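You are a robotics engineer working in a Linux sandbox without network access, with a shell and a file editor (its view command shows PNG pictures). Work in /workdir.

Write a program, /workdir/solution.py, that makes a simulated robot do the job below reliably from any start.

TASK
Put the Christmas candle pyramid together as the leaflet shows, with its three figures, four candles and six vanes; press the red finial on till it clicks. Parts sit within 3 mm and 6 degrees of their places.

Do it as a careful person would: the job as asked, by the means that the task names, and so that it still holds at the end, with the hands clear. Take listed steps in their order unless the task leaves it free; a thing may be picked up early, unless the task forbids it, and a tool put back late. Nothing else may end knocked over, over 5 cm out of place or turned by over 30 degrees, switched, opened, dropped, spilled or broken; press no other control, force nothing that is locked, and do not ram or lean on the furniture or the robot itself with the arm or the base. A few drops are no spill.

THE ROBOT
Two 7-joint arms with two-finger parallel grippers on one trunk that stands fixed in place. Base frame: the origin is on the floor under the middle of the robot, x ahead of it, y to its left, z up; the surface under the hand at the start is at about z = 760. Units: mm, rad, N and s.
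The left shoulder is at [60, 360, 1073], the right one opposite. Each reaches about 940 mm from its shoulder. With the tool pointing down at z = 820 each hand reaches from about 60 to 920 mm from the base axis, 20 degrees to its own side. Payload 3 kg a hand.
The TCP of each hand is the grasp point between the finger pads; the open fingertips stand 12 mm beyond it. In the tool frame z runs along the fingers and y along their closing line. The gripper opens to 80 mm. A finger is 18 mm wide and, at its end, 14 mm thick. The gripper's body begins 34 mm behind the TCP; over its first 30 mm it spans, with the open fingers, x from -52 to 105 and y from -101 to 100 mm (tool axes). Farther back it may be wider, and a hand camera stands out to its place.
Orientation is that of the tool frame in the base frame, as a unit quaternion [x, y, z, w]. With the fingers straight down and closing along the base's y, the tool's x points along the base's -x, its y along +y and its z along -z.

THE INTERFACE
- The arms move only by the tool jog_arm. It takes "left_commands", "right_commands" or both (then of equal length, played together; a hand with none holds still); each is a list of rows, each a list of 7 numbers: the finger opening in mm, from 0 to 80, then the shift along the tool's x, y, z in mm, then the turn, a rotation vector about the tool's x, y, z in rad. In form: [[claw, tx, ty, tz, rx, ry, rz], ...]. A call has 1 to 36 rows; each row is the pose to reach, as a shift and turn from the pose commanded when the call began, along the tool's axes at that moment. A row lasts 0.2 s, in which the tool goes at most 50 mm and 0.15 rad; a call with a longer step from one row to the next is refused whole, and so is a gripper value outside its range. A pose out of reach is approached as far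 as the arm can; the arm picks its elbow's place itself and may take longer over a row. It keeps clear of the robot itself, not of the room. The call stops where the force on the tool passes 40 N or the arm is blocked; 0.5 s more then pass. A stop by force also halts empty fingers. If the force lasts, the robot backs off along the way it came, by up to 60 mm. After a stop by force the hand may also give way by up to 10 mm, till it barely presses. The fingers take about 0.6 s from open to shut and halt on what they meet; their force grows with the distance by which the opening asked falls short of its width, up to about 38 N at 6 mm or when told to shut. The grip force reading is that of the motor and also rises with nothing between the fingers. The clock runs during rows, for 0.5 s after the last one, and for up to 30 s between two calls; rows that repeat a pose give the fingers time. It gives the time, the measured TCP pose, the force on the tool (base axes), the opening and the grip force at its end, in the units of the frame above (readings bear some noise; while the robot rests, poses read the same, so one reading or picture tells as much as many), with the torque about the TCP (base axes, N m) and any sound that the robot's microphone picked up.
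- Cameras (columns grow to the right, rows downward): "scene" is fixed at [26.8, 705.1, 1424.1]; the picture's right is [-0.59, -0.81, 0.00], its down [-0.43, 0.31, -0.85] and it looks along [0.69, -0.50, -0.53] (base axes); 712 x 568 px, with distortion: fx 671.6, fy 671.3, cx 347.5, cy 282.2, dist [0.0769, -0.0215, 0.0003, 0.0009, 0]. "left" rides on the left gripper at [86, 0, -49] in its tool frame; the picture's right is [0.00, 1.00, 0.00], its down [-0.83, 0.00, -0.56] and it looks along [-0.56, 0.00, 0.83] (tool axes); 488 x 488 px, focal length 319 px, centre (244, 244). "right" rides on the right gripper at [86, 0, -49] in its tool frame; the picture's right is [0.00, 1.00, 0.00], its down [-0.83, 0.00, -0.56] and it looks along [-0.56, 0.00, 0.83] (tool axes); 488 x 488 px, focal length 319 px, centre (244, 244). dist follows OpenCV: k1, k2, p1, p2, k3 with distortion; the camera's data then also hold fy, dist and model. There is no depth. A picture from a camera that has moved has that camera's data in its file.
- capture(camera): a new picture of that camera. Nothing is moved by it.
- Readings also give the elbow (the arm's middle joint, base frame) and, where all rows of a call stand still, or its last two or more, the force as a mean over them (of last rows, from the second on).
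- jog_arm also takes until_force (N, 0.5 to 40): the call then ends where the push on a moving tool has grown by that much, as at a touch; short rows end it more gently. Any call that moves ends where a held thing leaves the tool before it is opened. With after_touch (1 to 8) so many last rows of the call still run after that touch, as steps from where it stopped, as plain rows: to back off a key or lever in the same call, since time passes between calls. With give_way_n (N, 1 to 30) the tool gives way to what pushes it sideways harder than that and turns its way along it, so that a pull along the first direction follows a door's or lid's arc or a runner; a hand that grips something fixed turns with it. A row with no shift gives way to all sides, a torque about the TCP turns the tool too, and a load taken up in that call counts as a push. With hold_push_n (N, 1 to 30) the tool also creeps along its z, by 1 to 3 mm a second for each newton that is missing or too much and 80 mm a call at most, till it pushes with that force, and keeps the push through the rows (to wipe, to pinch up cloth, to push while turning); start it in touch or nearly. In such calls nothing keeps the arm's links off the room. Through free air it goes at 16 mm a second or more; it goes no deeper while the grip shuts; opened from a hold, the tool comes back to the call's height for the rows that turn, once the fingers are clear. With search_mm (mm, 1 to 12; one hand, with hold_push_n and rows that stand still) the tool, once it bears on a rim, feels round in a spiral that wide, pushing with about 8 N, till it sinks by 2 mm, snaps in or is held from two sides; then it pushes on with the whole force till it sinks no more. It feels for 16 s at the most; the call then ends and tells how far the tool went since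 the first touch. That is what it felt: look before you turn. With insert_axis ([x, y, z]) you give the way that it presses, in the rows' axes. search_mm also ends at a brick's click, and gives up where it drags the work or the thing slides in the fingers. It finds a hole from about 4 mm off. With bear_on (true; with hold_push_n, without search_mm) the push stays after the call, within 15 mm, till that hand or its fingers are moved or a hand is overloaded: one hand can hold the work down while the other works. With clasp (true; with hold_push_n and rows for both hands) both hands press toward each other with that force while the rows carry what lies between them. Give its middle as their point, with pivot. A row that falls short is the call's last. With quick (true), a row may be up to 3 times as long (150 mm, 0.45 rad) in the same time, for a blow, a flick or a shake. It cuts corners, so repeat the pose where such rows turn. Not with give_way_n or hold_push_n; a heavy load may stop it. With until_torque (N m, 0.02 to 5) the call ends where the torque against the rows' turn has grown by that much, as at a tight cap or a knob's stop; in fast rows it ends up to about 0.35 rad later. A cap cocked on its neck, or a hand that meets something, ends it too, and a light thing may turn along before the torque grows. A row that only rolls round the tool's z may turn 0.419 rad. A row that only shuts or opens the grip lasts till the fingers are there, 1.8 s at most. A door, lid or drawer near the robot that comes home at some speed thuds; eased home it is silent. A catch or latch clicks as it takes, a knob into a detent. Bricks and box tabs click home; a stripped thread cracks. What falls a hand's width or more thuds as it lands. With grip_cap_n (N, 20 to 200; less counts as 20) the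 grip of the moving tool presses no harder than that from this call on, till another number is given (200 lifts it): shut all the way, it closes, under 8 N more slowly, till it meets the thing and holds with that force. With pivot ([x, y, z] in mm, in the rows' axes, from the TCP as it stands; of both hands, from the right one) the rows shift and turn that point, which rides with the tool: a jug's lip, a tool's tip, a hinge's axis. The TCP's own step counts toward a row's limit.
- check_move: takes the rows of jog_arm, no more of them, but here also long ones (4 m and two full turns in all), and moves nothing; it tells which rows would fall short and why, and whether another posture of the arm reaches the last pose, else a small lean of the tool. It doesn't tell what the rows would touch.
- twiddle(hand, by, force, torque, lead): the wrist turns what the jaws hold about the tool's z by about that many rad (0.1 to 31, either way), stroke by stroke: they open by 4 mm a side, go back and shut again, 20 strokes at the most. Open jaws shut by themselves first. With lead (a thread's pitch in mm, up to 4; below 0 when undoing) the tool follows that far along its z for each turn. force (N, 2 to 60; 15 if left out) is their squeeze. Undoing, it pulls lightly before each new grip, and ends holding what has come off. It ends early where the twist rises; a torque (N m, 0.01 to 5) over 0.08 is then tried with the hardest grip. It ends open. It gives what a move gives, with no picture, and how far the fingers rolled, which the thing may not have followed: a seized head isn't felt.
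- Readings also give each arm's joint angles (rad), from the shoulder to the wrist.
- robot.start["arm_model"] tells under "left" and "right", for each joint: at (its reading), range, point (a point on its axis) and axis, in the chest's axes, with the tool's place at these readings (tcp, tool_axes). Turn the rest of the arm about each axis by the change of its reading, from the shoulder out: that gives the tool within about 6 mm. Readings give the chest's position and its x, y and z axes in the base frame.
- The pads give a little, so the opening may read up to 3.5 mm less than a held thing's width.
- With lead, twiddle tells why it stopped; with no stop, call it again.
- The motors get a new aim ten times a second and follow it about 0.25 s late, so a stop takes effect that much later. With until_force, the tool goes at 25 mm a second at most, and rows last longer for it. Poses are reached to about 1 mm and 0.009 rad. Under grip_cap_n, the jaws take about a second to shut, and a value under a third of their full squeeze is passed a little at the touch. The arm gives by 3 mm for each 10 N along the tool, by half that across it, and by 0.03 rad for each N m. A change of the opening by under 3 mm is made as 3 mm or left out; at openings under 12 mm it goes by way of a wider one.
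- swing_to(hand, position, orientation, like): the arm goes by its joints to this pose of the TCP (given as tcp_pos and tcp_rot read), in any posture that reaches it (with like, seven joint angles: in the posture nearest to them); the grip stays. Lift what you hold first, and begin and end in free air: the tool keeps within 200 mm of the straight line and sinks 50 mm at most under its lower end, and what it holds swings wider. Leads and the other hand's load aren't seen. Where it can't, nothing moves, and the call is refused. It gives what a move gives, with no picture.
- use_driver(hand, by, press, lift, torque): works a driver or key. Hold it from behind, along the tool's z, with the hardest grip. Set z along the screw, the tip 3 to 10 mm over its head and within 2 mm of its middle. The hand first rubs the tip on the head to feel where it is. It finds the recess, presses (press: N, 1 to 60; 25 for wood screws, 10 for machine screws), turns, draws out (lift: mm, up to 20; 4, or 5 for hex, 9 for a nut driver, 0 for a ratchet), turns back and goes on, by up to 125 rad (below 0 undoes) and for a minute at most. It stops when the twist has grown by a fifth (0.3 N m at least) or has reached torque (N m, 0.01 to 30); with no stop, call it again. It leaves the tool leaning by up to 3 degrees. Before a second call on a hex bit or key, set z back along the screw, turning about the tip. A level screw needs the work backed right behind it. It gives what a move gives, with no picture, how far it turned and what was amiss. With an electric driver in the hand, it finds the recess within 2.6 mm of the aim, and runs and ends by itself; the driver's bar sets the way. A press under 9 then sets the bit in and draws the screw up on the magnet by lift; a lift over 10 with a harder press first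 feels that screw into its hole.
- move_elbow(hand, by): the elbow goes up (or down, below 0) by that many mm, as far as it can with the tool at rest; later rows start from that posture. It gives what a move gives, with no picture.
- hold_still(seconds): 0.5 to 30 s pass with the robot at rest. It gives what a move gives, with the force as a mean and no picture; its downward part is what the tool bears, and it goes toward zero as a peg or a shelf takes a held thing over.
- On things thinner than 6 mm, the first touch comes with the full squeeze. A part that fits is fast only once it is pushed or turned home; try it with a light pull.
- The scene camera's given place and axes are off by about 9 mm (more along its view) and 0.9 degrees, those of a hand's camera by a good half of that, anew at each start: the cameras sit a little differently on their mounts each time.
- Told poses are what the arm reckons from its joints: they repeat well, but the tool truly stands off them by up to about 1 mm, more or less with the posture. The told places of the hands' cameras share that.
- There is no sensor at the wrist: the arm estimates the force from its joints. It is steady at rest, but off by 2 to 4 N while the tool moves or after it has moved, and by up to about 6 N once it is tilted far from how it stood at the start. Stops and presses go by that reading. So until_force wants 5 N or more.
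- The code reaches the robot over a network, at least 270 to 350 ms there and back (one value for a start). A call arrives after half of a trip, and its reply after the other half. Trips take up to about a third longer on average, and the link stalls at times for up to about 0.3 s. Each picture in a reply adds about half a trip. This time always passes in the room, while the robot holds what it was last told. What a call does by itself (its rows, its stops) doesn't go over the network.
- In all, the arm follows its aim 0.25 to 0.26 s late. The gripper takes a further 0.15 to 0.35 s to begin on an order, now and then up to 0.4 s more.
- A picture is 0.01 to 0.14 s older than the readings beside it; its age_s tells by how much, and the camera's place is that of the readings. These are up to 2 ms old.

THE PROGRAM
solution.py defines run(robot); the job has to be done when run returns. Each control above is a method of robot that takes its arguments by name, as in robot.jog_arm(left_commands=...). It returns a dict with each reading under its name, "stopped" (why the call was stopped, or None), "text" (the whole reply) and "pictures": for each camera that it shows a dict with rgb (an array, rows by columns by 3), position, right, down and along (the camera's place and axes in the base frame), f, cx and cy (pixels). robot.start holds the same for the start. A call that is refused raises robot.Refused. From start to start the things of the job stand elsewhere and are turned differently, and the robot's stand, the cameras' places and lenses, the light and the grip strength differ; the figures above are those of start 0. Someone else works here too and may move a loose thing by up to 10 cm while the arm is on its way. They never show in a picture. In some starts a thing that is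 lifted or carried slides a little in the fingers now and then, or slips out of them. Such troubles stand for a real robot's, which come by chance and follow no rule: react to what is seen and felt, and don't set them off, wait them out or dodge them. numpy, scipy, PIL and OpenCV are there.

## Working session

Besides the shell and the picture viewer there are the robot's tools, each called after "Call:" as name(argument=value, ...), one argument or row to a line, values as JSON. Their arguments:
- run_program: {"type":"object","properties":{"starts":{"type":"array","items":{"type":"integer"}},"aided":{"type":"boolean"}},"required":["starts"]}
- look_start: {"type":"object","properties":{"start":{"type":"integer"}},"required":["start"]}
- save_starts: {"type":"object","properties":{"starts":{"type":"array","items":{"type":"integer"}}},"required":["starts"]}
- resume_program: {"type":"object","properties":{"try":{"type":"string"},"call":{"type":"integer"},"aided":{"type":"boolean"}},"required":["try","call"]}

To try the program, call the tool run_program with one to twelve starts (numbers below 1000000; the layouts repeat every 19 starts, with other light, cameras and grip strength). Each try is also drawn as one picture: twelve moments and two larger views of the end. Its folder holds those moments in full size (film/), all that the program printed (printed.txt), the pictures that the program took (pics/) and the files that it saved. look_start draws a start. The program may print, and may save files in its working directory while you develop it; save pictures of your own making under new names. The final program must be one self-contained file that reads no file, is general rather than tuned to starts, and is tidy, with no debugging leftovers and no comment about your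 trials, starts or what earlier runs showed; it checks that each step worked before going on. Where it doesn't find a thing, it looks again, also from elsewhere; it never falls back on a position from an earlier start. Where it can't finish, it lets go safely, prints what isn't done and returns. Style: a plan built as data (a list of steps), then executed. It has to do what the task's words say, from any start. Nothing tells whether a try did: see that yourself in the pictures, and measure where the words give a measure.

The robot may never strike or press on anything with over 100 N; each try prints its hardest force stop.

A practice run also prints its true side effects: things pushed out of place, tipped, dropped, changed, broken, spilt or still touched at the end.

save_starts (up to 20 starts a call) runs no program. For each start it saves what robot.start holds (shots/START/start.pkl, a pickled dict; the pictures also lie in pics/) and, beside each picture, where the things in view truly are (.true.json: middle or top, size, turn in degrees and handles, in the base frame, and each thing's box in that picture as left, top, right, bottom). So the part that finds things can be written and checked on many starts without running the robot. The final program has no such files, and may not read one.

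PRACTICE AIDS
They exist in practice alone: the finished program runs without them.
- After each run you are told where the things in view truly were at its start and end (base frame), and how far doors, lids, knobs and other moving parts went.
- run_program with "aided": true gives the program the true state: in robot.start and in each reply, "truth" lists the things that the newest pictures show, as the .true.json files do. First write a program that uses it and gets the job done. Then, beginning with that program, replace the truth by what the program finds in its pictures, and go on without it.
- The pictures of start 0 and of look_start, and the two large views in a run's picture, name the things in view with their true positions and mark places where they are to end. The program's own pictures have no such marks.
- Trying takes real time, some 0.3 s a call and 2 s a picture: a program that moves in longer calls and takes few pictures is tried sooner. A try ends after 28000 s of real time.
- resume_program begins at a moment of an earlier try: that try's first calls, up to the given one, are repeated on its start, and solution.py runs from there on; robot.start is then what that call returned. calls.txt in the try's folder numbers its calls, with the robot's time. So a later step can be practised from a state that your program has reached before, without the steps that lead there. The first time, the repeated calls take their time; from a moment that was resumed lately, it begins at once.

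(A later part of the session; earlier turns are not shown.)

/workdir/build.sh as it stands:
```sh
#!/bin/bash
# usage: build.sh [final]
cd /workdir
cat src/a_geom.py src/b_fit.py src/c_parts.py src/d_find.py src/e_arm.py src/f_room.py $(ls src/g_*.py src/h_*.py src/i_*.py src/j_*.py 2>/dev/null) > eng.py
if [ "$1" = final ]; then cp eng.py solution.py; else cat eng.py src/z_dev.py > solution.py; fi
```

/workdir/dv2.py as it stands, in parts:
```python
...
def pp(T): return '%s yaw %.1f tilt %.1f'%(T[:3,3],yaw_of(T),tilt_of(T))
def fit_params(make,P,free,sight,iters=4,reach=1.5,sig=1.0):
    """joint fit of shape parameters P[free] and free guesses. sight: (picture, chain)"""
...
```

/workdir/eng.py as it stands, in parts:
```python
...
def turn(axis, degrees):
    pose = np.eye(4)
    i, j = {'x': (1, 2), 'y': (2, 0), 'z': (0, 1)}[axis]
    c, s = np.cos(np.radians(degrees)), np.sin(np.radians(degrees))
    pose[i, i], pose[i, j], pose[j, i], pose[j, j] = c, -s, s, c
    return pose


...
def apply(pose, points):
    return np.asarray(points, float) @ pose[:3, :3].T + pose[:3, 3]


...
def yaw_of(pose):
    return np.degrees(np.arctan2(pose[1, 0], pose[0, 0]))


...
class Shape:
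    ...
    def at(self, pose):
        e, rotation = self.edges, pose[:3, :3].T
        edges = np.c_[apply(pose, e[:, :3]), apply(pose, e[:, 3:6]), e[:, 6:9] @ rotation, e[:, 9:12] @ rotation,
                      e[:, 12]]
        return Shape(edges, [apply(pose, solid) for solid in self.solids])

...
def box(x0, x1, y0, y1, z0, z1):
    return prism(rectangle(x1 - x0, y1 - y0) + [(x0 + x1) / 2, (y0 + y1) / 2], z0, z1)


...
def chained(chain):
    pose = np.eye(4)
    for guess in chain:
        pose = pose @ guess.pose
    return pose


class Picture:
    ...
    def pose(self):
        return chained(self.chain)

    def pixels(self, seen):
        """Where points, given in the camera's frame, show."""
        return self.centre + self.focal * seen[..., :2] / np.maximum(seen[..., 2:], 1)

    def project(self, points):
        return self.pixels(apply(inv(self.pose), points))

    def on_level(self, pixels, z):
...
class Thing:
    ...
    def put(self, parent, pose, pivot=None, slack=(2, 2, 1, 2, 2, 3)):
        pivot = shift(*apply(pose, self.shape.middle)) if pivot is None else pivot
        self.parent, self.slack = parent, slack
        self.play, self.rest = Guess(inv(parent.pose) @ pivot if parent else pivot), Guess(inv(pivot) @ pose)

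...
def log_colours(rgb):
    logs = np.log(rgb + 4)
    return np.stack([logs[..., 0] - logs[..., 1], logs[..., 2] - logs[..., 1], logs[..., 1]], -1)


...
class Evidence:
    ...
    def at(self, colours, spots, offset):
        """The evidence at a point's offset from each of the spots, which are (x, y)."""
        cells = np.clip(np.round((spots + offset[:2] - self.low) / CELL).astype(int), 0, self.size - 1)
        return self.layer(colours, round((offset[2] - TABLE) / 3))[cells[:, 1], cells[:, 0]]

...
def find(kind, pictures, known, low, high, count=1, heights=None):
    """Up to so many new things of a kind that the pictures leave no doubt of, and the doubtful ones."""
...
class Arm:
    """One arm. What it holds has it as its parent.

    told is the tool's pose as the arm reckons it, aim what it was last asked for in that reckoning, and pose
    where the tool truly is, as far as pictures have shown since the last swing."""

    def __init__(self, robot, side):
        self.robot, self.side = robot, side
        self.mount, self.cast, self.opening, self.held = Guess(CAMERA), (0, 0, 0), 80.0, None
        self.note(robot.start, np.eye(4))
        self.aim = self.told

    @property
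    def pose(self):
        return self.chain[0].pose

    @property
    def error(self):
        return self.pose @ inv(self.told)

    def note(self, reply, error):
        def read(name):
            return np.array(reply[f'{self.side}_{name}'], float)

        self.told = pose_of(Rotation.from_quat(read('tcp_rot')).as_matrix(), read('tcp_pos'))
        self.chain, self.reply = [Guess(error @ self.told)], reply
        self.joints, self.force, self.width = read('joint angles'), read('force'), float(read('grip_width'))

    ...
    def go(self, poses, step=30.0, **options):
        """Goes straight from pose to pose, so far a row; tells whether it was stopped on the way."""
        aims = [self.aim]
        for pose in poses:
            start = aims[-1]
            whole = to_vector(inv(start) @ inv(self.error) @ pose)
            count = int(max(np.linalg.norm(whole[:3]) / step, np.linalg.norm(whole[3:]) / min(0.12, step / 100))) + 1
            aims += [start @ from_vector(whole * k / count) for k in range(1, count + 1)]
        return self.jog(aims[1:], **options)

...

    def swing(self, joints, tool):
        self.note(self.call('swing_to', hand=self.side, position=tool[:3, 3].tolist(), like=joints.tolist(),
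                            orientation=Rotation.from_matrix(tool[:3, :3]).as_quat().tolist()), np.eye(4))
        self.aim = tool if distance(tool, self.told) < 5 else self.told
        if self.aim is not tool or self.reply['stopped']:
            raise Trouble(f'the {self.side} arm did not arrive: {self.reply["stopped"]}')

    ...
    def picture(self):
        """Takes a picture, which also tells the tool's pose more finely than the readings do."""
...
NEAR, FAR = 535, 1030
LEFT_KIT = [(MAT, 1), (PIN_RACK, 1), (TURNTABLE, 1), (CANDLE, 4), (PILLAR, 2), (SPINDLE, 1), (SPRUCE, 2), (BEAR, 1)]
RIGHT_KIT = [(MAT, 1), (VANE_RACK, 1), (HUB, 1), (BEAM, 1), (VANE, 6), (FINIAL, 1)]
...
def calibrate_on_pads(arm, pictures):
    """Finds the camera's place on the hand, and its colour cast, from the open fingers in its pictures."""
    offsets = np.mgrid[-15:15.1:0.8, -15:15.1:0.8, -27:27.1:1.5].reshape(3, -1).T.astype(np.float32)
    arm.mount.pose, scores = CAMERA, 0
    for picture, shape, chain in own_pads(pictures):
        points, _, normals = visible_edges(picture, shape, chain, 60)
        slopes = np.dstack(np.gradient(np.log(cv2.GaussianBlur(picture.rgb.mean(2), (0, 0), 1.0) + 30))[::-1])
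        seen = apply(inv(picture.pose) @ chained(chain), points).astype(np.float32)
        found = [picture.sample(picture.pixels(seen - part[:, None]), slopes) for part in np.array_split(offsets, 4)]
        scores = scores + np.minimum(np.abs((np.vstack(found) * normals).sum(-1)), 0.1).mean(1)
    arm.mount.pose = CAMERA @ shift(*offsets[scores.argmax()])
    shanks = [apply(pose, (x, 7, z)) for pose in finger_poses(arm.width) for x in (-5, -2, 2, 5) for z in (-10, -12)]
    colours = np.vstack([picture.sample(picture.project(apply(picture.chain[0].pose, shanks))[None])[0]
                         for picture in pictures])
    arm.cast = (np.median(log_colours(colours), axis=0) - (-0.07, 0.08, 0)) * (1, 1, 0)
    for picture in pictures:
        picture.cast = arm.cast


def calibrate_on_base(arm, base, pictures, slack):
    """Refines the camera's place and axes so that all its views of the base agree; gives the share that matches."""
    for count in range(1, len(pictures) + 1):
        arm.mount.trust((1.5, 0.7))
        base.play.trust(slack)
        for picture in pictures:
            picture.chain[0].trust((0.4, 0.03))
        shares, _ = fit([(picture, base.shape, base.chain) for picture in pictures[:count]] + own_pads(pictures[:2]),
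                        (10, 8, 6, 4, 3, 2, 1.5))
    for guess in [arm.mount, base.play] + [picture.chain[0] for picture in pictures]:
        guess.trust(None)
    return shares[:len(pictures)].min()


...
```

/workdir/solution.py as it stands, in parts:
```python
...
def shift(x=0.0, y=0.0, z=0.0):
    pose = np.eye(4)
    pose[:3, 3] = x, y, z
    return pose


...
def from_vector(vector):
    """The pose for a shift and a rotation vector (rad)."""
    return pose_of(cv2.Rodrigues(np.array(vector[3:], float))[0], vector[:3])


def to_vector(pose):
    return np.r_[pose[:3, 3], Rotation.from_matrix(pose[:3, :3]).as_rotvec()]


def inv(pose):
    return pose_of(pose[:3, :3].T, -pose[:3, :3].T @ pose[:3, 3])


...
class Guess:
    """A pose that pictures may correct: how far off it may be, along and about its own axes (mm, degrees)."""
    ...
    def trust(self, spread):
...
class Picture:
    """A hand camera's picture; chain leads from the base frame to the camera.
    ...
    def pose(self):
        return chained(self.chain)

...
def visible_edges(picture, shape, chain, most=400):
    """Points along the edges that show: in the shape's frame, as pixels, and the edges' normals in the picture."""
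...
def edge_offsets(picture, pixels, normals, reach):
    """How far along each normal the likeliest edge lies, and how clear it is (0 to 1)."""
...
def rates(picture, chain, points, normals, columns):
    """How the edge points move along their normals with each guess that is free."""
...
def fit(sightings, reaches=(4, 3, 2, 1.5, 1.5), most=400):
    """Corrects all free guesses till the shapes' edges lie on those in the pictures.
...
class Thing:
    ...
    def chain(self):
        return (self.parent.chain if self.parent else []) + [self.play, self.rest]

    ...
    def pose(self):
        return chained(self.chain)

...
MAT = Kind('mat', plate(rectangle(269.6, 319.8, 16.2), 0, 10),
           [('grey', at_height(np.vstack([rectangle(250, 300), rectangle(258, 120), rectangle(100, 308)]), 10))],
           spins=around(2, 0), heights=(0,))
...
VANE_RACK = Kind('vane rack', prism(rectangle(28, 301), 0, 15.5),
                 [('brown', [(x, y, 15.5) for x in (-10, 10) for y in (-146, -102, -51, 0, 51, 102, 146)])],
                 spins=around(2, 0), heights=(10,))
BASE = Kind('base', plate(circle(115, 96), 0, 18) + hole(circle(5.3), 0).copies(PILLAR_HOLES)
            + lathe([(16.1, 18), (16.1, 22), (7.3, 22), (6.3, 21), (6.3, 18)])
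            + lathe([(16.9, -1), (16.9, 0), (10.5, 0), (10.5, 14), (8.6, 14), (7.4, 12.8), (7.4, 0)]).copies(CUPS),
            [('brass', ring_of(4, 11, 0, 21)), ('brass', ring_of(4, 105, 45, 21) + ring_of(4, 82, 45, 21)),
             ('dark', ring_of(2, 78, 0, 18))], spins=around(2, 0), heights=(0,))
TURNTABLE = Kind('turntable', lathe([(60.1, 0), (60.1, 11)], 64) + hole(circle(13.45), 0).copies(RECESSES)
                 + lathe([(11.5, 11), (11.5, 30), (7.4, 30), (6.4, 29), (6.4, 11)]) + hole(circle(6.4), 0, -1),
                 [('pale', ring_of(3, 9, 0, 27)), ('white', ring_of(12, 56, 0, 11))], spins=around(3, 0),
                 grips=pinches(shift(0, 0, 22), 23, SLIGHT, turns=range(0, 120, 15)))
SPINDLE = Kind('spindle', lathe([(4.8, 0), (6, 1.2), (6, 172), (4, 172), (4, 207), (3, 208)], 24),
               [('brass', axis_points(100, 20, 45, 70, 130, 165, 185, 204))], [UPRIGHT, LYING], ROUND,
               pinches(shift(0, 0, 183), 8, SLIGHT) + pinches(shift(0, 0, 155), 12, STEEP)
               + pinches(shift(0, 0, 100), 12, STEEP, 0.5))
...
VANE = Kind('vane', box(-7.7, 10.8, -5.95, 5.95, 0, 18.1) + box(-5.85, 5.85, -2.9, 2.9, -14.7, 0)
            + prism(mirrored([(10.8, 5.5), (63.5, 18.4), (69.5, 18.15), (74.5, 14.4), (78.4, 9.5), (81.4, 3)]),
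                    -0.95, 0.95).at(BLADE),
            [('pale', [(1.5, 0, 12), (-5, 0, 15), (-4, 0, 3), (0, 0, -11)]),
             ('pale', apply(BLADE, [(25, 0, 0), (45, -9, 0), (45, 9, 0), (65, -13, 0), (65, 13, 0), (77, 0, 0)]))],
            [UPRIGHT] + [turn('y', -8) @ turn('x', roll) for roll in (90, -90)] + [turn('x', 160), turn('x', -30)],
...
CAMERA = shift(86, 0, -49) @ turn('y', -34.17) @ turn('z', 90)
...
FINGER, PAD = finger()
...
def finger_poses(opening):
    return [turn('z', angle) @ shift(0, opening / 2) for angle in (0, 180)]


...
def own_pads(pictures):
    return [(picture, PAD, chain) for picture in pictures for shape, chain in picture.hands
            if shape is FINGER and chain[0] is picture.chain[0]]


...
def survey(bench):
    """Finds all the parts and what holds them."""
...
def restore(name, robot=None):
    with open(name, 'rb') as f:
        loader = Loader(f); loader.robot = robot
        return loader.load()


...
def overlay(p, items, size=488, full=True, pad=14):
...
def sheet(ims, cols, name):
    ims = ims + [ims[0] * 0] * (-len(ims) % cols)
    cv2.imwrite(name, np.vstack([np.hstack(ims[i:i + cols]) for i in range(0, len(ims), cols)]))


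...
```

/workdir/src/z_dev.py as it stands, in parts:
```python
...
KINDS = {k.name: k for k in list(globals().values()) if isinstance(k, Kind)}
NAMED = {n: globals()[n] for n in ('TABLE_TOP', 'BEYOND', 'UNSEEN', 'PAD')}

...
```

Call:
run_program(
  starts=[13],
)

```text
start 13: the program ran to its end; ended at 143 s after 62 calls; force stops 0; side effects: none; picture: runs/011_start13/film.png
truly, at the start (base frame, mm): pyramid base middle [770.0, 20.0, 776.0], turned -90.0 degrees; pyramid turntable middle [700.0, 250.0, 785.0], turned -90.0 degrees; pyramid spindle middle [848.0, 413.0, 874.0], turned -90.0 degrees; little bear middle [785.0, 395.0, 786.0], turned 81.0 degrees; little spruce middle [592.0, 272.0, 793.0], turned -82.0 degrees; little spruce middle [672.0, 420.0, 803.0], turned -165.0 degrees; turned pillar middle [848.0, 457.0, 849.0], turned -90.0 degrees; turned pillar middle [848.0, 369.0, 849.0], turned -90.0 degrees; cross beam middle [643.0, -440.0, 776.0], turned -138.0 degrees; pyramid candle middle [848.0, 325.0, 807.0], turned -90.0 degrees; pyramid candle middle [848.0, 281.0, 807.0], turned -90.0 degrees; pyramid candle middle [848.0, 237.0, 807.0], turned -90.0 degrees; pyramid candle middle [848.0, 193.0, 807.0], turned -90.0 degrees; rotor hub middle [594.0, -21.0, 773.0], turned -6.0 degrees; rotor vane middle [644.0, -201.0, 780.0], turned 31.0 degrees; rotor vane middle [783.0, -182.0, 780.0], turned -113.0 degrees
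truly, at the end (base frame, mm): pyramid base middle [770.0, 20.0, 776.0], turned -90.0 degrees; pyramid turntable middle [700.0, 250.0, 785.0], turned -90.0 degrees; pyramid spindle middle [848.0, 413.0, 874.0], turned -90.0 degrees; little bear middle [785.0, 395.0, 786.0], turned 81.0 degrees; little spruce middle [592.0, 272.0, 793.0], turned -82.0 degrees; little spruce middle [672.0, 420.0, 803.0], turned -165.0 degrees; turned pillar middle [848.0, 457.0, 849.0], turned -90.0 degrees; turned pillar middle [848.0, 369.0, 849.0], turned -90.0 degrees; cross beam middle [643.0, -440.0, 776.0], turned -138.0 degrees; pyramid candle middle [848.0, 325.0, 807.0], turned -90.0 degrees; pyramid candle middle [848.0, 281.0, 807.0], turned -90.0 degrees; pyramid candle middle [848.0, 237.0, 807.0], turned -90.0 degrees; pyramid candle middle [848.0, 193.0, 807.0], turned -90.0 degrees; rotor hub middle [594.0, -21.0, 773.0], turned -6.0 degrees; rotor vane middle [644.0, -201.0, 780.0], turned 31.0 degrees; rotor vane middle [783.0, -182.0, 780.0], turned -113.0 degrees
mat ['0.89'] [] 
vane rack ['0.88'] ['0.76', '0.71'] 
hub [] [] MISSING
beam [] [] MISSING
vane ['1.12', '1.04', '1.03', '1.02', '0.97', '0.97'] ['0.57', '0.49'] 
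finial ['1.03'] [] 
mat ['0.74'] ['0.60'] 
pin rack [] [] MISSING
turntable ['0.84'] [] 
candle ['0.87', '0.76', '0.75', '0.74'] ['0.49', '0.45'] 
pillar ['0.81'] ['0.59', '0.57'] MISSING
spindle ['1.00'] ['0.55', '0.51'] 
spruce ['0.90', '0.84'] [] 
bear ['0.78'] ['0.48', '0.43'] 
calls 62 sim 143.1 real 154.50830006599426 cpu 41.994481464
left [ -2.45   5.49 -12.29   0.51  -0.3    0.24] [-0.01 -0.03  0.  ]
right [-1.46  3.4   2.14 -0.02  0.15 -0.15] [-0.01 -0.01  0.  ]
base [770.63  21.3  775.44] yaw -90 tilt 0
leaflet [989.89  39.01 895.45] yaw -4 tilt 1
mat [ 738.3  -279.24  764.33] yaw 3 tilt 0
vane rack [ 760.33 -278.67  777.42] yaw 3 tilt 1
vane [ 633.3  -311.04  771.19] yaw 3 tilt 24
vane [ 795.65 -250.43  787.81] yaw 3 tilt 3
vane [ 801.56 -352.25  787.62] yaw 3 tilt 3
vane [ 645.25 -200.55  780.05] yaw 31 tilt 75
vane [ 783.15 -180.13  779.38] yaw -114 tilt 74
vane [ 804.39 -403.25  787.21] yaw 3 tilt 3
finial [ 719.37 -319.3   778.92] yaw -46 tilt 89
mat [752.94 323.72 761.76] yaw -0 tilt 1
turntable [702.31 250.6  782.55] yaw 30 tilt 1
candle [848.59 237.94 807.57] yaw -1 tilt 0
candle [847.68 279.69 808.15] yaw -1 tilt 1
candle [847.83 194.17 808.15] yaw 12 tilt 3
candle [848.3  323.48 806.09] yaw -6 tilt 1
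pillar [849.08 455.09 846.91] yaw -3 tilt 1
spindle [848.58 411.76 870.25] yaw 2 tilt 0
spruce [595.07 272.31 792.1 ] yaw 7 tilt 0
spruce [674.44 419.94 803.29] yaw -5 tilt 1
bear [786.29 394.42 785.47] yaw 82 tilt 2
```

View /workdir/runs/011_start13/survey.png

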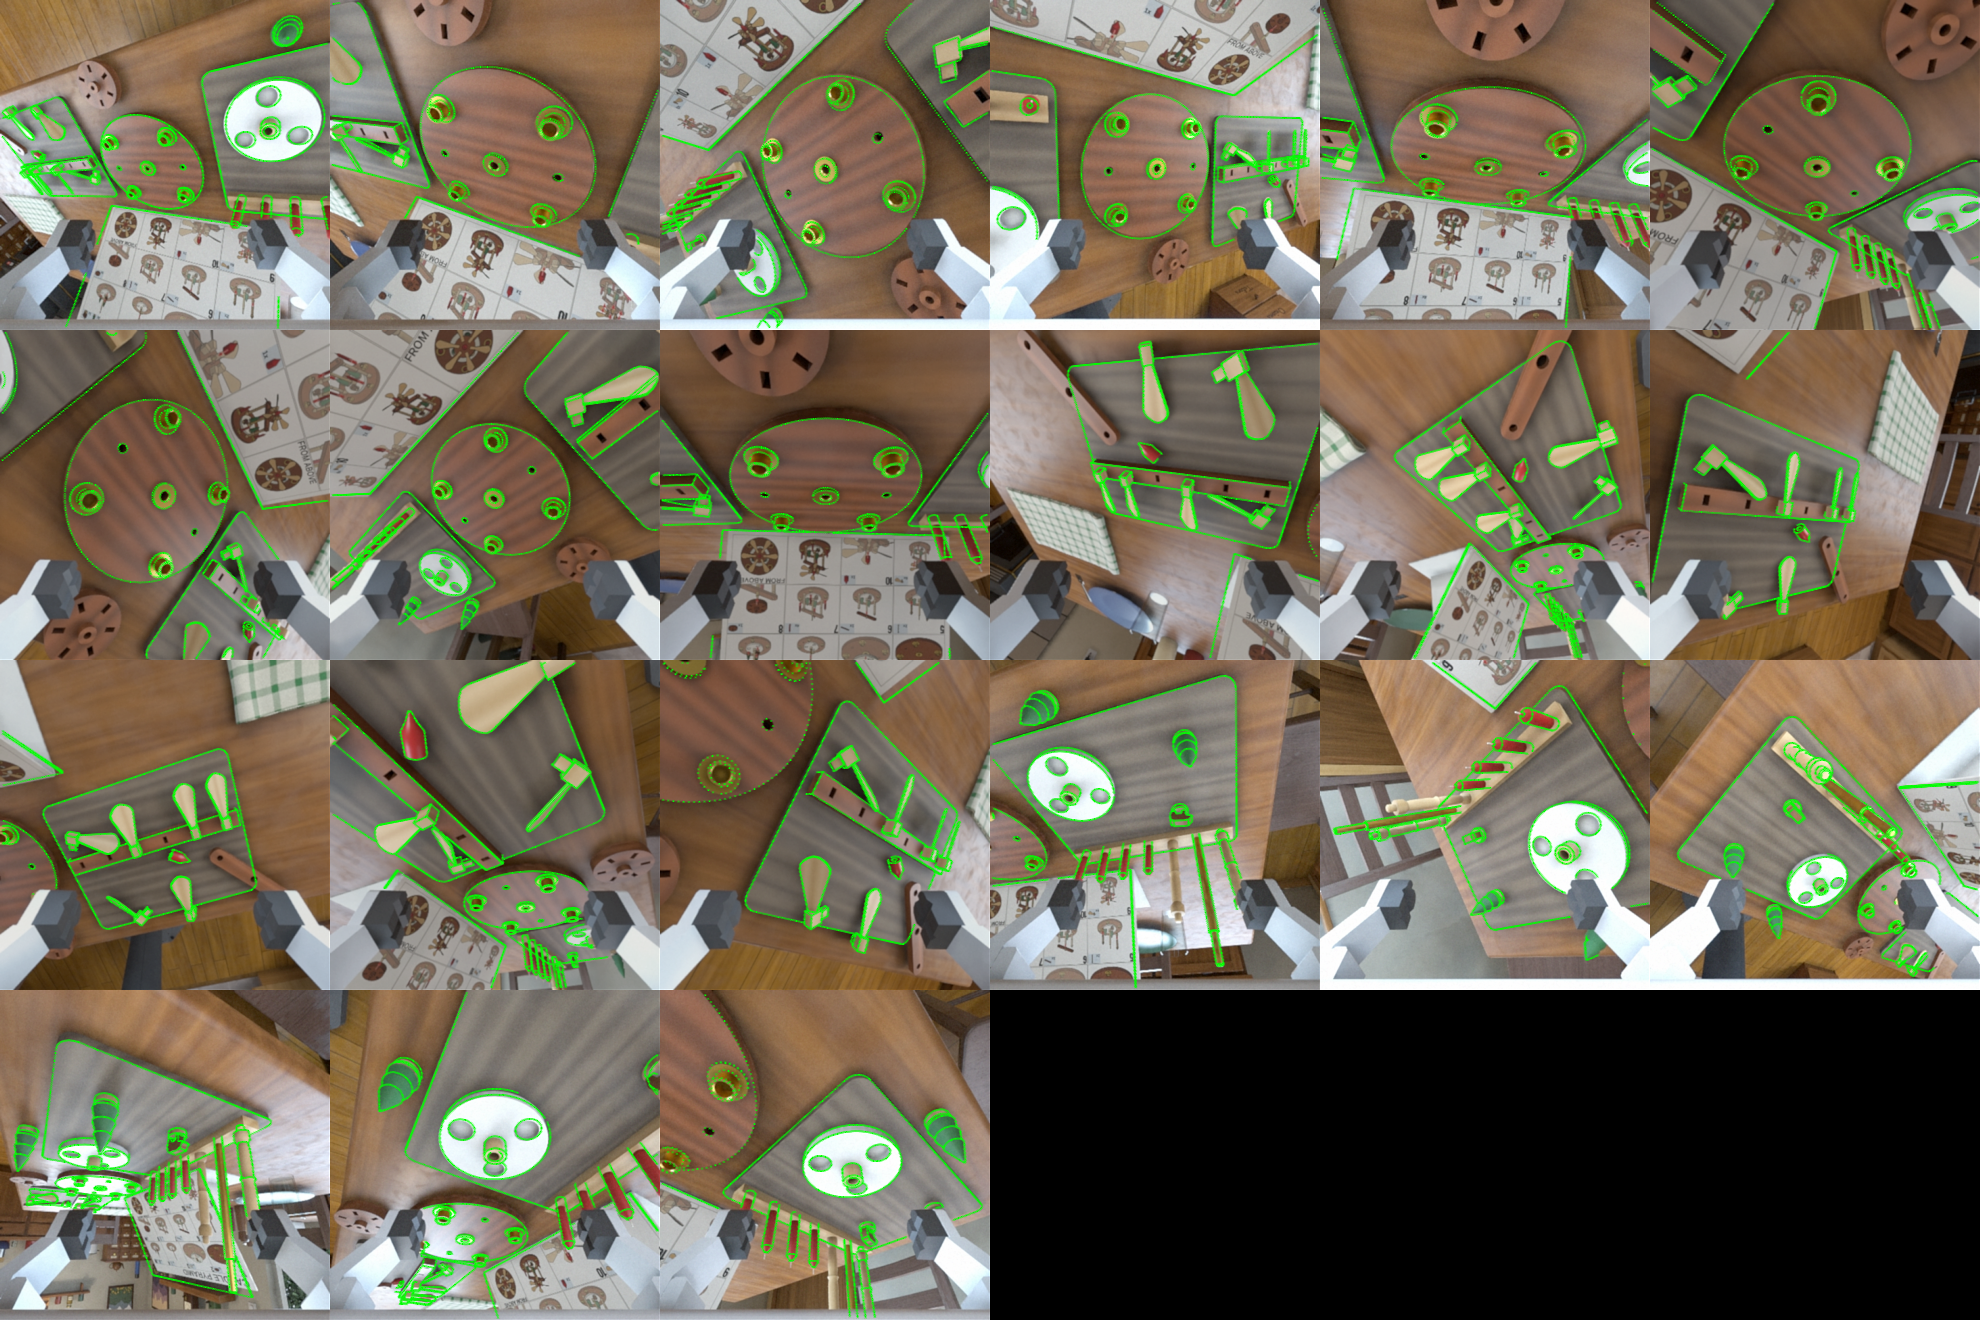

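```bash
cd /workdir; cat > lens_t.py <<'EOF'
from solution import *
import sys
bench,taken=restore(sys.argv[1]+'/survey.pkl')
for p in taken: p.rgb=p.rgb.astype('f4')
for arm in bench.arms:
    P=[p for p in taken if p.chain[1] is arm.mount]
    things=[t for t in bench.things if t.kind in (BASE,MAT,TURNTABLE,VANE,SPINDLE,VANE_RACK)]
    for extra in ([],[0],[0,1],[0,1,2,3]):
      par=np.zeros(4); keep=[(g,g.pose.copy()) for g in [arm.mount]+[t.play for t in things]+[p.chain[0] for p in P]]
      def pixels(self,seen):
          u=seen[...,:2]/np.maximum(seen[...,2:],1); r2=np.minimum((u*u).sum(-1,keepdims=True),2)
          return self.centre+par[2:]+self.focal*u*(1+par[0]+par[1]*r2)
      Picture.pixels=pixels
      arm.mount.trust((5,1))
      for t in things: t.play.trust((3,3,.05,.01,.01,1) if t.kind in (BASE,MAT) else (3,1))
      for p in P: p.chain[0].trust((.4,.03))
      S=[(p,t.shape,t.chain) for p in P[2:] for t in things]+own_pads(P[:4])
      for reach in (4,3,2,2,1.5,1.5,1.5):
        free=list({g:0 for p,_,c in S for g in p.chain+c if g.spread is not None}); cols={g:6*k for k,g in enumerate(free)}; J=[];O=[];C=[]
        for p,s,c in S:
            X,px,n=visible_edges(p,s,c,150)
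            if not len(X): continue
            u=(px-p.centre)/p.focal; r2=(u*u).sum(1); un=(u*n).sum(1)*p.focal
            o,cl=edge_offsets(p,px,n,reach); J.append(np.c_[rates(p,c,X,n,cols),np.c_[un,un*r2,n][:,extra]]);O.append(o);C.append(cl)
        J,O,C=map(np.concatenate,(J,O,C)); st=np.r_[np.concatenate([g.spread for g in free])**-2.,np.array([.05,.05,5,5])[extra]**-2.]
        x0=np.r_[np.concatenate([to_vector(inv(g.prior)@g.pose) for g in free]),par[extra]]; m=O
        for wd in (reach,reach/2,reach/3,reach/3):
            w=2*C/(1+(m/wd)**2)**2; H=J.T@(J*w[:,None])+np.diag(st); x=np.linalg.solve(H,J.T@(w*O)-st*x0); m=O-J@x
        for g,k in cols.items(): g.pose=g.pose@from_vector(x[k:k+6])
        par[extra]+=x[6*len(free):]
      d=np.array([to_vector(p.chain[0].pose@inv(p.chain[0].prior))[3:].tolist()+(p.chain[0].pose-p.chain[0].prior)[:3,3].tolist() for p in P[2:]])
      print(arm.side,extra,'share %.3f'%(C*np.exp(-(m/.5)**2)).mean(),par*[100,100,1,1],to_vector(inv(CAMERA)@arm.mount.pose)*[1,1,1,57.3,57.3,57.3],'tool rms',d.std(0)*[57,57,57,1,1,1],[t.middle for t in things if t.kind in (BASE,TURNTABLE)])
      for g,T in keep: g.pose=T
EOF
python lens_t.py runs/011_start13
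```

```text
left [] share 0.495 [0. 0. 0. 0.] [ -2.59   3.76 -14.86   0.08  -0.2    0.16] tool rms [0.02 0.01 0.02 0.33 0.62 0.45] [array([771.51,  20.08, 775.45]), array([701.38, 249.88, 784.09])]
left [0] share 0.495 [-0.07  0.    0.    0.  ] [ -2.6    3.79 -14.66   0.09  -0.19   0.15] tool rms [0.02 0.01 0.02 0.33 0.62 0.44] [array([771.53,  20.09, 775.45]), array([701.38, 249.88, 784.08])]
left [0, 1] share 0.495 [-0.14  0.19  0.    0.  ] [ -2.62   3.8  -14.63   0.09  -0.19   0.15] tool rms [0.02 0.01 0.02 0.34 0.62 0.44] [array([771.52,  20.12, 775.45]), array([701.38, 249.86, 784.09])]
left [0, 1, 2, 3] share 0.496 [-0.23  0.16  0.24 -0.48] [ -2.51   3.73 -14.29   0.16  -0.17   0.16] tool rms [0.02 0.01 0.02 0.33 0.62 0.43] [array([771.52,  20.13, 775.45]), array([701.4 , 249.86, 784.09])]
right [] share 0.509 [0. 0. 0. 0.] [-1.65  3.25  2.39 -0.09  0.17 -0.26] tool rms [0.01 0.01 0.01 0.23 0.16 0.5 ] [array([770.67,  21.24, 775.5 ]), array([700.11, 251.05, 784.15])]
right [0] share 0.508 [0.12 0.   0.   0.  ] [-1.69  3.21  2.06 -0.1   0.18 -0.27] tool rms [0.01 0.01 0.01 0.23 0.14 0.48] [array([770.64,  21.25, 775.5 ]), array([700.08, 251.08, 784.09])]
right [0, 1] share 0.509 [ 0.12 -0.02  0.    0.  ] [-1.67  3.22  2.07 -0.1   0.18 -0.27] tool rms [0.01 0.01 0.01 0.23 0.14 0.49] [array([770.64,  21.26, 775.5 ]), array([700.08, 251.1 , 784.09])]
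right [0, 1, 2, 3] share 0.508 [ 0.25 -0.    0.19  0.44] [-1.66  3.26  1.67 -0.17  0.21 -0.26] tool rms [0.01 0.01 0.01 0.21 0.14 0.46] [array([770.63,  21.27, 775.5 ]), array([700.13, 251.1 , 784.07])]
```

```bash
cd /workdir; cat > t3.py <<'EOF'
from solution import *
bench,taken=restore('runs/011_start13/survey.pkl')
for p in taken: p.rgb=p.rgb.astype('f4')
ims=[]
for arm,v in zip(bench.arms,([-2.59,3.76,-14.86,.08,-.2,.16],[-1.65,3.25,2.39,-.09,.17,-.26])):
    arm.mount.pose=CAMERA@from_vector(np.array(v)/[1,1,1,57.3,57.3,57.3])
    P=[p for p in taken if p.chain[1] is arm.mount]
    for p in (P[0],P[5]):
        for _,s,c in own_pads([p]): ims.append(overlay(p,[(s,c)],400,False)); print(c[-1].pose[:3,3])
sheet(ims,4,'tmp/a.png')
EOF
python t3.py
```

```text
Traceback (most recent call last):
  File "/workdir/t3.py", line 10, in <module>
    sheet(ims,4,'tmp/a.png')
    ~~~~~^^^^^^^^^^^^^^^^^^^
  File "/workdir/solution.py", line 1311, in sheet
    ims = ims + [ims[0] * 0] * (-len(ims) % cols)
                 ~~~^^^
IndexError: list index out of range
```

View /workdir/tmp/a.png

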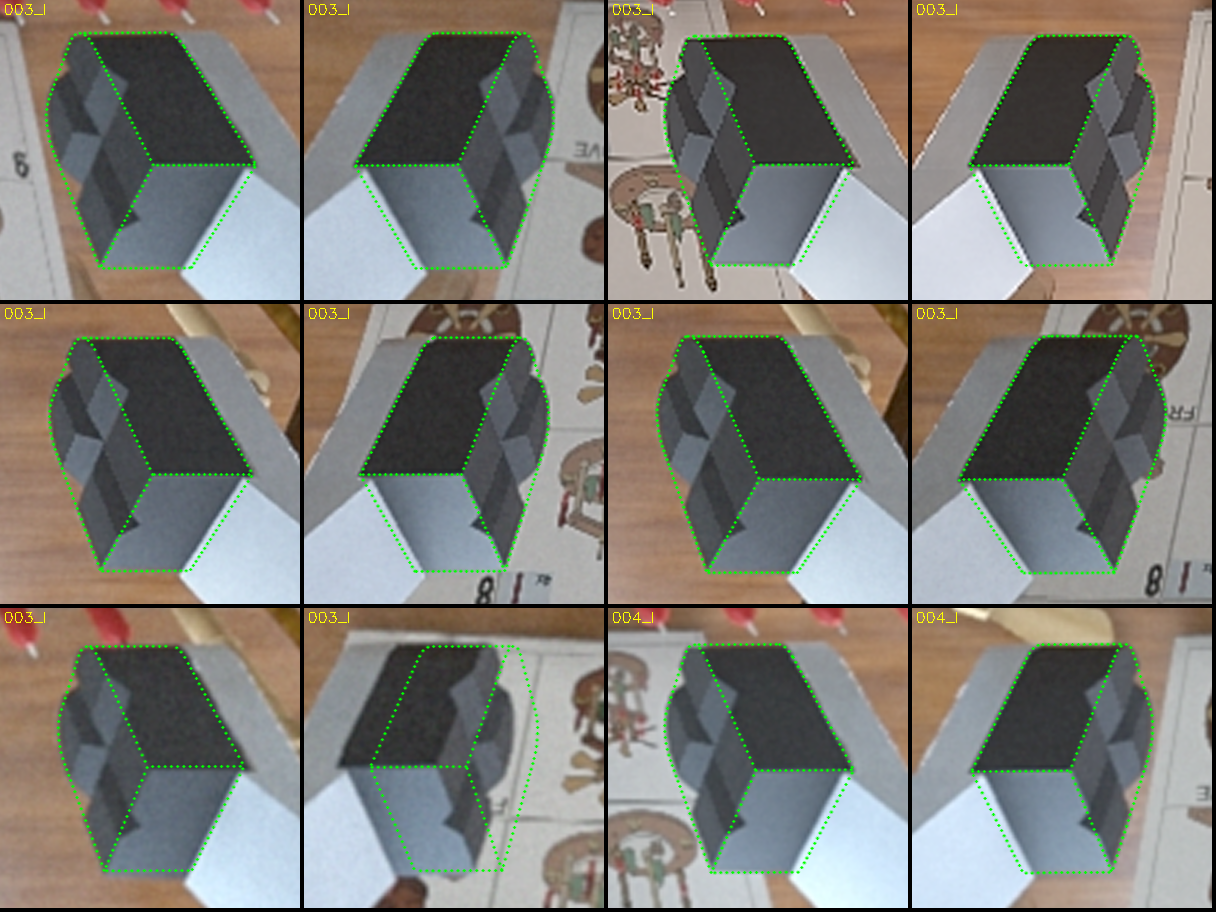

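```bash
cd /workdir; sed -i "s/'UNSEEN', 'PAD')/'UNSEEN', 'PAD', 'FINGER', 'PALM')/" src/z_dev.py; ./build.sh; sed -i "s/^for p in taken: p.rgb=p.rgb.astype('f4')/for p in taken: p.rgb=p.rgb.astype('f4'); p.hands=[(FINGER if k<4 else s,c) for k,(s,c) in enumerate(p.hands)]/" t3.py lens_t.py; python t3.py; python lens_t.py runs/011_start13
```

```text
[ 0.   39.95  0.  ]
[ -0.   -39.95   0.  ]
[ 0.   39.95  0.  ]
[ -0.   -39.95   0.  ]
[ 0.   39.95  0.  ]
[ -0.   -39.95   0.  ]
[ 0.   39.95  0.  ]
[ -0.   -39.95   0.  ]
left [] share 0.457 [0. 0. 0. 0.] [ -2.84   4.84 -12.14   0.16  -0.15   0.11] tool rms [0.03 0.02 0.02 0.9  1.14 0.48] [array([772.33,  20.04, 775.43]), array([702.24, 249.17, 783.6 ])]
left [0] share 0.470 [-0.98  0.    0.    0.  ] [ -2.8    5.03 -11.1    0.24  -0.16   0.13] tool rms [0.02 0.01 0.03 0.64 0.85 0.36] [array([772.04,  20.07, 775.45]), array([701.84, 249.7 , 783.77])]
left [0, 1] share 0.470 [-1.02  0.15  0.    0.  ] [ -2.8    5.03 -11.11   0.23  -0.16   0.14] tool rms [0.02 0.01 0.03 0.64 0.85 0.37] [array([772.03,  20.09, 775.45]), array([701.83, 249.7 , 783.79])]
left [0, 1, 2, 3] share 0.477 [-1.13  0.03  0.08 -1.92] [ -2.79   4.94 -11.12   0.52  -0.15   0.14] tool rms [0.02 0.01 0.02 0.62 0.81 0.39] [array([771.91,  20.18, 775.47]), array([701.69, 249.73, 784.08])]
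right [] share 0.496 [0. 0. 0. 0.] [-1.54  3.29  2.18 -0.1   0.16 -0.19] tool rms [0.01 0.   0.01 0.16 0.13 0.54] [array([770.83,  21.3 , 775.5 ]), array([700.44, 251.17, 784.44])]
right [0] share 0.496 [0.12 0.   0.   0.  ] [-1.55  3.28  2.08 -0.11  0.17 -0.2 ] tool rms [0.01 0.   0.01 0.15 0.17 0.51] [array([770.82,  21.27, 775.5 ]), array([700.48, 251.14, 784.28])]
right [0, 1] share 0.496 [ 0.13 -0.09  0.    0.  ] [-1.54  3.27  2.1  -0.11  0.17 -0.2 ] tool rms [0.01 0.   0.01 0.15 0.17 0.5 ] [array([770.83,  21.28, 775.5 ]), array([700.46, 251.17, 784.3 ])]
right [0, 1, 2, 3] share 0.496 [ 0.15 -0.11  0.26  0.45] [-1.54  3.3   2.13 -0.17  0.2  -0.2 ] tool rms [0.01 0.   0.01 0.15 0.19 0.49] [array([770.85,  21.23, 775.5 ]), array([700.48, 251.08, 784.28])]
```

View /workdir/tmp/a.png

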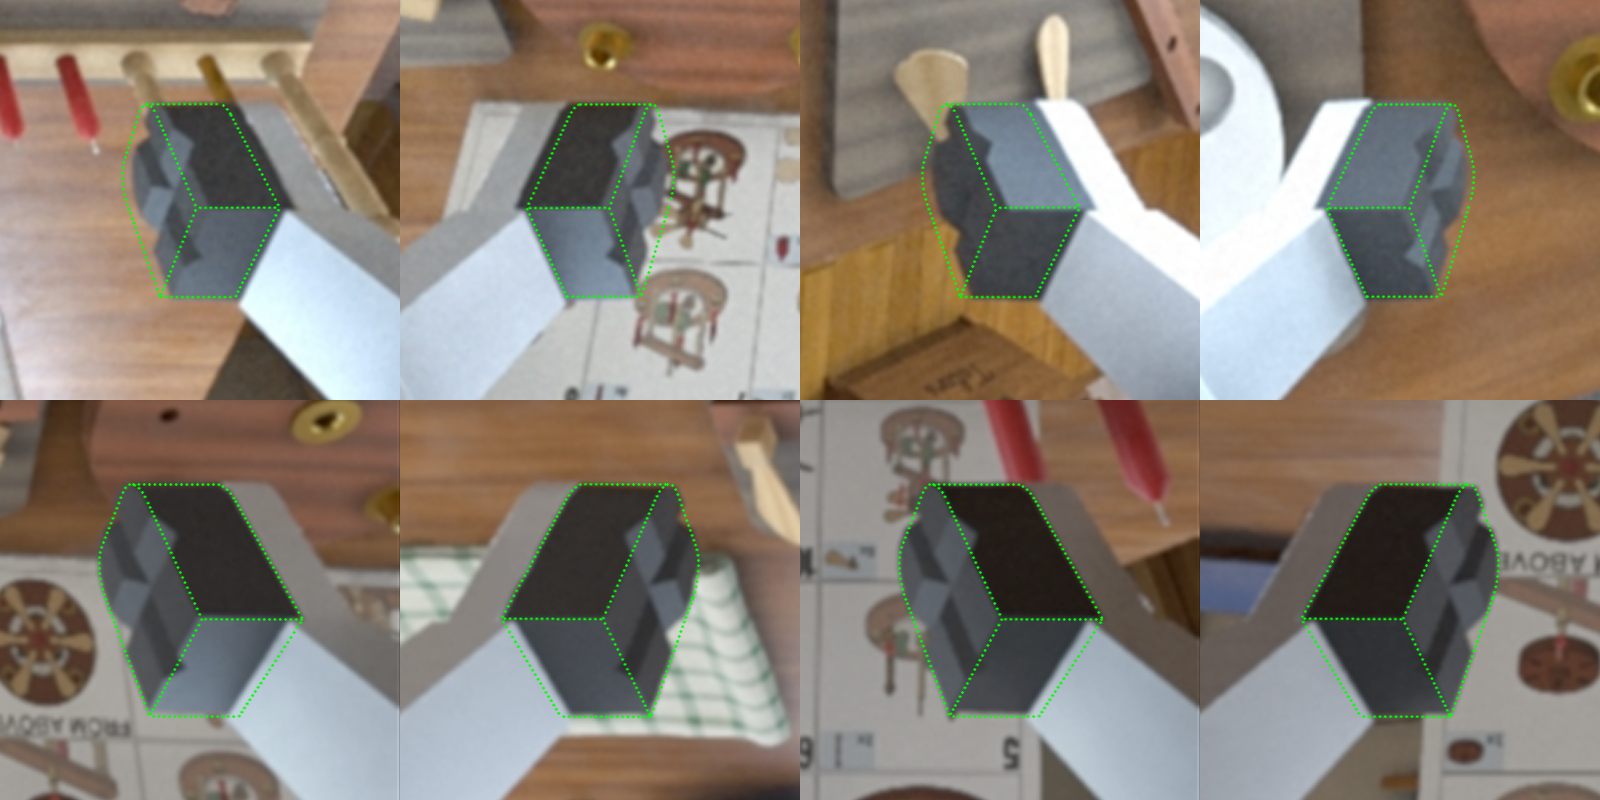

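```bash
cd /workdir; cat > t3.py <<'EOF'
from solution import *
bench,taken=restore('runs/011_start13/survey.pkl')
for p in taken: p.rgb=p.rgb.astype('f4'); p.hands=[(FINGER if k<4 else s,c) for k,(s,c) in enumerate(p.hands)]
for arm,v in zip(bench.arms,([-2.59,3.76,-14.86,.08,-.2,.16],[-1.65,3.25,2.39,-.09,.17,-.26])):
    P=[p for p in taken if p.chain[1] is arm.mount]
    for dz in (-1.5,0,1,2,3,4):
        arm.mount.pose=CAMERA@from_vector(np.array(v)/[1,1,1,57.3,57.3,57.3])@shift(0,0,dz); arm.mount.trust((1,2,.01,.01,.01,.01))
        F=[Guess(f,(.001,2,.001,.001,.001,.001)) for f in finger_poses(80)]; S=[]
        for p in P[:8]:
            p.chain[0].trust(None); p.hands=[]; p.covers=[]
            S+=[(p,PAD,[p.chain[0],f]) for f in F]
        sh=fit(S,(5,4,3,2,1.5,1.5,1,1))[0]; print(arm.side,dz,'%.3f'%sh.mean(),[f.pose[1,3].round(2) for f in F],to_vector(inv(CAMERA)@arm.mount.pose)[:3])
EOF
python t3.py
```

```text
left -1.5 0.439 [np.float64(41.76), np.float64(-41.39)] [ -2.67   3.54 -16.36]
left 0 0.452 [np.float64(41.26), np.float64(-40.97)] [ -2.64   3.72 -14.86]
left 1 0.513 [np.float64(40.89), np.float64(-40.61)] [ -2.63   4.08 -13.86]
left 2 0.573 [np.float64(40.48), np.float64(-40.3)] [ -2.62   4.43 -12.86]
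left 3 0.573 [np.float64(39.99), np.float64(-39.94)] [ -2.64   4.79 -11.86]
left 4 0.528 [np.float64(39.5), np.float64(-39.45)] [ -2.65   5.18 -10.86]
right -1.5 0.490 [np.float64(40.5), np.float64(-40.6)] [-1.66  2.77  0.89]
right 0 0.519 [np.float64(39.82), np.float64(-39.83)] [-1.62  3.41  2.39]
right 1 0.437 [np.float64(39.27), np.float64(-39.3)] [-1.6   3.77  3.39]
right 2 0.362 [np.float64(38.84), np.float64(-38.89)] [-1.6   3.9   4.39]
right 3 0.322 [np.float64(38.29), np.float64(-38.43)] [-1.59  4.16  5.39]
right 4 0.235 [np.float64(38.21), np.float64(-38.32)] [-1.6   3.63  6.39]
```

```bash
cd /workdir; python - <<'EOF'
p='/workdir/src/e_arm.py'; s=open(p).read()
s=s.replace('''    told is the tool's pose as the arm reckons it, aim what it was last asked for in that reckoning, and pose
    where the tool truly is, as far as pictures have shown since the last swing."""''','''    told is the tool's pose as the arm reckons it, and aim what it was last asked for in that reckoning. The true
    pose differs by a lasting bias and by the error that pictures have shown since the last swing."""''')
s=s.replace('''        self.mount, self.cast, self.opening, self.held = Guess(CAMERA), (0, 0, 0), 80.0, None
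''','''        self.mount, self.bias, self.cast, self.opening, self.held = Guess(CAMERA), Guess(np.eye(4)), 0.0, 80.0, None
''')
s=s.replace('''        return self.chain[0].pose

    @property
    def error(self):
        return self.pose @ inv(self.told)
''','''        return chained(self.chain)

    @property
    def error(self):
        return self.chain[0].pose @ inv(self.told)

    def reckoned(self, pose):
        return inv(self.error) @ pose @ inv(self.bias.pose)
''')
s=s.replace("[Guess(error @ self.told)], reply","[Guess(error @ self.told), self.bias], reply")
s=s.replace("inv(start) @ inv(self.error) @ pose)","inv(start) @ self.reckoned(pose))")
s=s.replace('''    def swing(self, joints, tool):
''','''    def swing(self, joints, pose):
        tool = pose @ inv(self.bias.pose)
''')
open(p,'w').write(s)
p='/workdir/src/g_survey.py'; s=open(p).read()
s=s.replace("apply(picture.chain[0].pose, shanks)","apply(chained(picture.chain[:-1]), shanks)")
s=s.replace('''        arm.mount.trust((1.5, 0.7))
''','''        arm.mount.trust((1.5, 0.7))
        arm.bias.trust((1.5, 0.01))
''')
s=s.replace("[arm.mount, base.play]","[arm.mount, arm.bias, base.play]")
s=s.replace("    arm.cast = (np.median(log_colours(colours), axis=0) - (-0.07, 0.08, 0)) * (1, 1, 0)","    arm.cast = (np.median(log_colours(colours), axis=0) - (-0.065, 0.075, 0)) * (1, 1, 0)")
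open(p,'w').write(s)
EOF
./build.sh; cat > t3.py <<'EOF'
from solution import *
import dv2
bench,taken=restore('runs/011_start13/survey.pkl')
for p in taken: p.rgb=p.rgb.astype('f4'); p.hands=[(FINGER if k<4 else s,c) for k,(s,c) in enumerate(p.hands)]
base=bench.things[0]
for arm in bench.arms:
    arm.bias=Guess(np.eye(4)); P=[p for p in taken if p.chain[1] is arm.mount]
    for p in P:
        p.chain.insert(1,arm.bias); p.hands=[(s,c[:1]+[arm.bias]+c[1:] if c[0] is p.chain[0] else c) for s,c in p.hands]; p.covers=[]
    V=P[3:7] if arm.side=='left' else P[2:6]
    if arm.side=='left': base.put(None,shift(772,22,760)@turn('z',-90))
    for p in V: p.chain[0].pose=p.chain[0].prior
    print(calibrate_on_base(arm,base,V,(10,10,.05,.01,.01,5) if arm.side=='left' else (.5,.5,.05,.01,.01,.1)),to_vector(inv(CAMERA)@arm.mount.pose)*[1,1,1,57,57,57],arm.bias.pose[:3,3],pp(base.pose))
P=taken[4:]; known=[base]
for p in P: p.covers=[(base.shape,base.chain)]
for kit,low,high in ((RIGHT_KIT,(NEAR,-580),(FAR,120)),(LEFT_KIT,(NEAR,-80),(FAR,620))):
    for kind,count in kit:
        t=time.time(); sure,doubtful=find(kind,P,known,low,high,count); known+=sure
        print(kind.name,['%.2f'%t.score for t in sure],['%.2f'%t.score for t in doubtful[:2]],'MISSING'*(len(sure)<count),'%.1fs'%(time.time()-t),*[t.middle for t in sure])
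        for p in P: p.covers=p.covers+[(t.shape,t.chain) for t in sure]
L=bench.things[1]
import eng
def board(Q): return box(0,3,-Q['w']/2,Q['w']/2,Q['z'],Q['h']).at(turn('y',Q['a']))
G=Guess(shift(*L.pose[:2,3],760)@turn('z',yaw_of(L.pose)),(10,10,.01,.01,.01,3)); Q=dict(w=400,h=290,a=27.3,z=0)
dv2.fit_params(board,Q,['w','h','a'],[(p,[G]) for p in P],6,10,10); S=dv2.fit_params(board,Q,['w','h','a'],[(p,[G]) for p in P],5,2,10); print(pp(G.pose))
sheet([overlay(P[k],[(S,[G])]) for k in (0,2,3,4,10,15,18,8)],4,'tmp/a.png')
EOF
python t3.py
```

```text
0.5623748901558269 [ -2.71   4.89 -11.89   0.15  -0.17   0.18] [ 1.66 -0.43 -1.65] [771.71  19.63 759.99] yaw -90.0 tilt 0.0
0.5266177723032505 [-1.33  3.08  2.26 -0.23  0.09 -0.14] [ 0.58  0.24 -0.27] [770.45  20.98 759.98] yaw -90.1 tilt 0.0
mat ['0.82'] []  5.0s [ 738.07 -279.04  765.21]
vane rack [] [] MISSING 4.0s
hub [] ['0.58'] MISSING 5.2s
beam [] [] MISSING 6.4s
vane ['1.01', '0.97', '0.91', '0.89', '0.85', '0.84'] ['0.43', '0.40']  11.8s [ 633.26 -310.95  771.56] [ 645.31 -200.55  779.93] [ 801.21 -352.11  788.22] [ 795.44 -250.24  788.43] [ 782.84 -180.35  779.79] [ 803.99 -403.1   787.74]
finial ['0.95'] []  3.7s [ 718.64 -319.42  779.59]
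mat ['0.77'] ['0.64', '0.50']  3.8s [752.22 325.09 764.47]
pin rack ['0.73'] ['0.33']  4.0s [847.93 328.01 776.97]
turntable ['0.86'] []  6.5s [701.5  249.78 784.37]
candle ['0.81', '0.80', '0.78', '0.78'] ['0.55', '0.38']  6.8s [848.82 325.22 809.67] [847.49 280.23 809.77] [848.92 237.71 808.54] [847.74 193.8  811.34]
pillar ['0.85', '0.83'] ['0.45', '0.42']  8.8s [848.79 456.06 847.84] [848.41 368.8  848.04]
spindle ['1.01'] ['0.47', '0.44']  9.0s [848.27 412.57 871.37]
spruce ['0.86', '0.82'] ['0.42']  6.2s [673.22 419.9  803.84] [594.34 271.66 793.31]
bear ['0.80'] ['0.53', '0.39']  12.5s [785.62 394.71 786.64]
w=421.26(0.06) h=296.57(0.22) a=27.94(0.03) | shares [0.35 0.01 0.46 0.54 0.11 0.2  0.32 0.09 0.16 0.25 0.17 0.71 0.03 0.05 0.26 0.36 0.19 0.15 0.33 0.16 0.29]
w=421.91(0.09) h=296.31(0.27) a=27.83(0.04) | shares [0.43 0.23 0.47 0.34 0.31 0.31 0.23 0.27 0.36 0.18 0.25 0.85 0.08 0.12 0.76 0.46 0.63 0.26 0.44 0.21 0.27]
[924.16  51.57 760.  ] yaw -3.2 tilt 0.0
```

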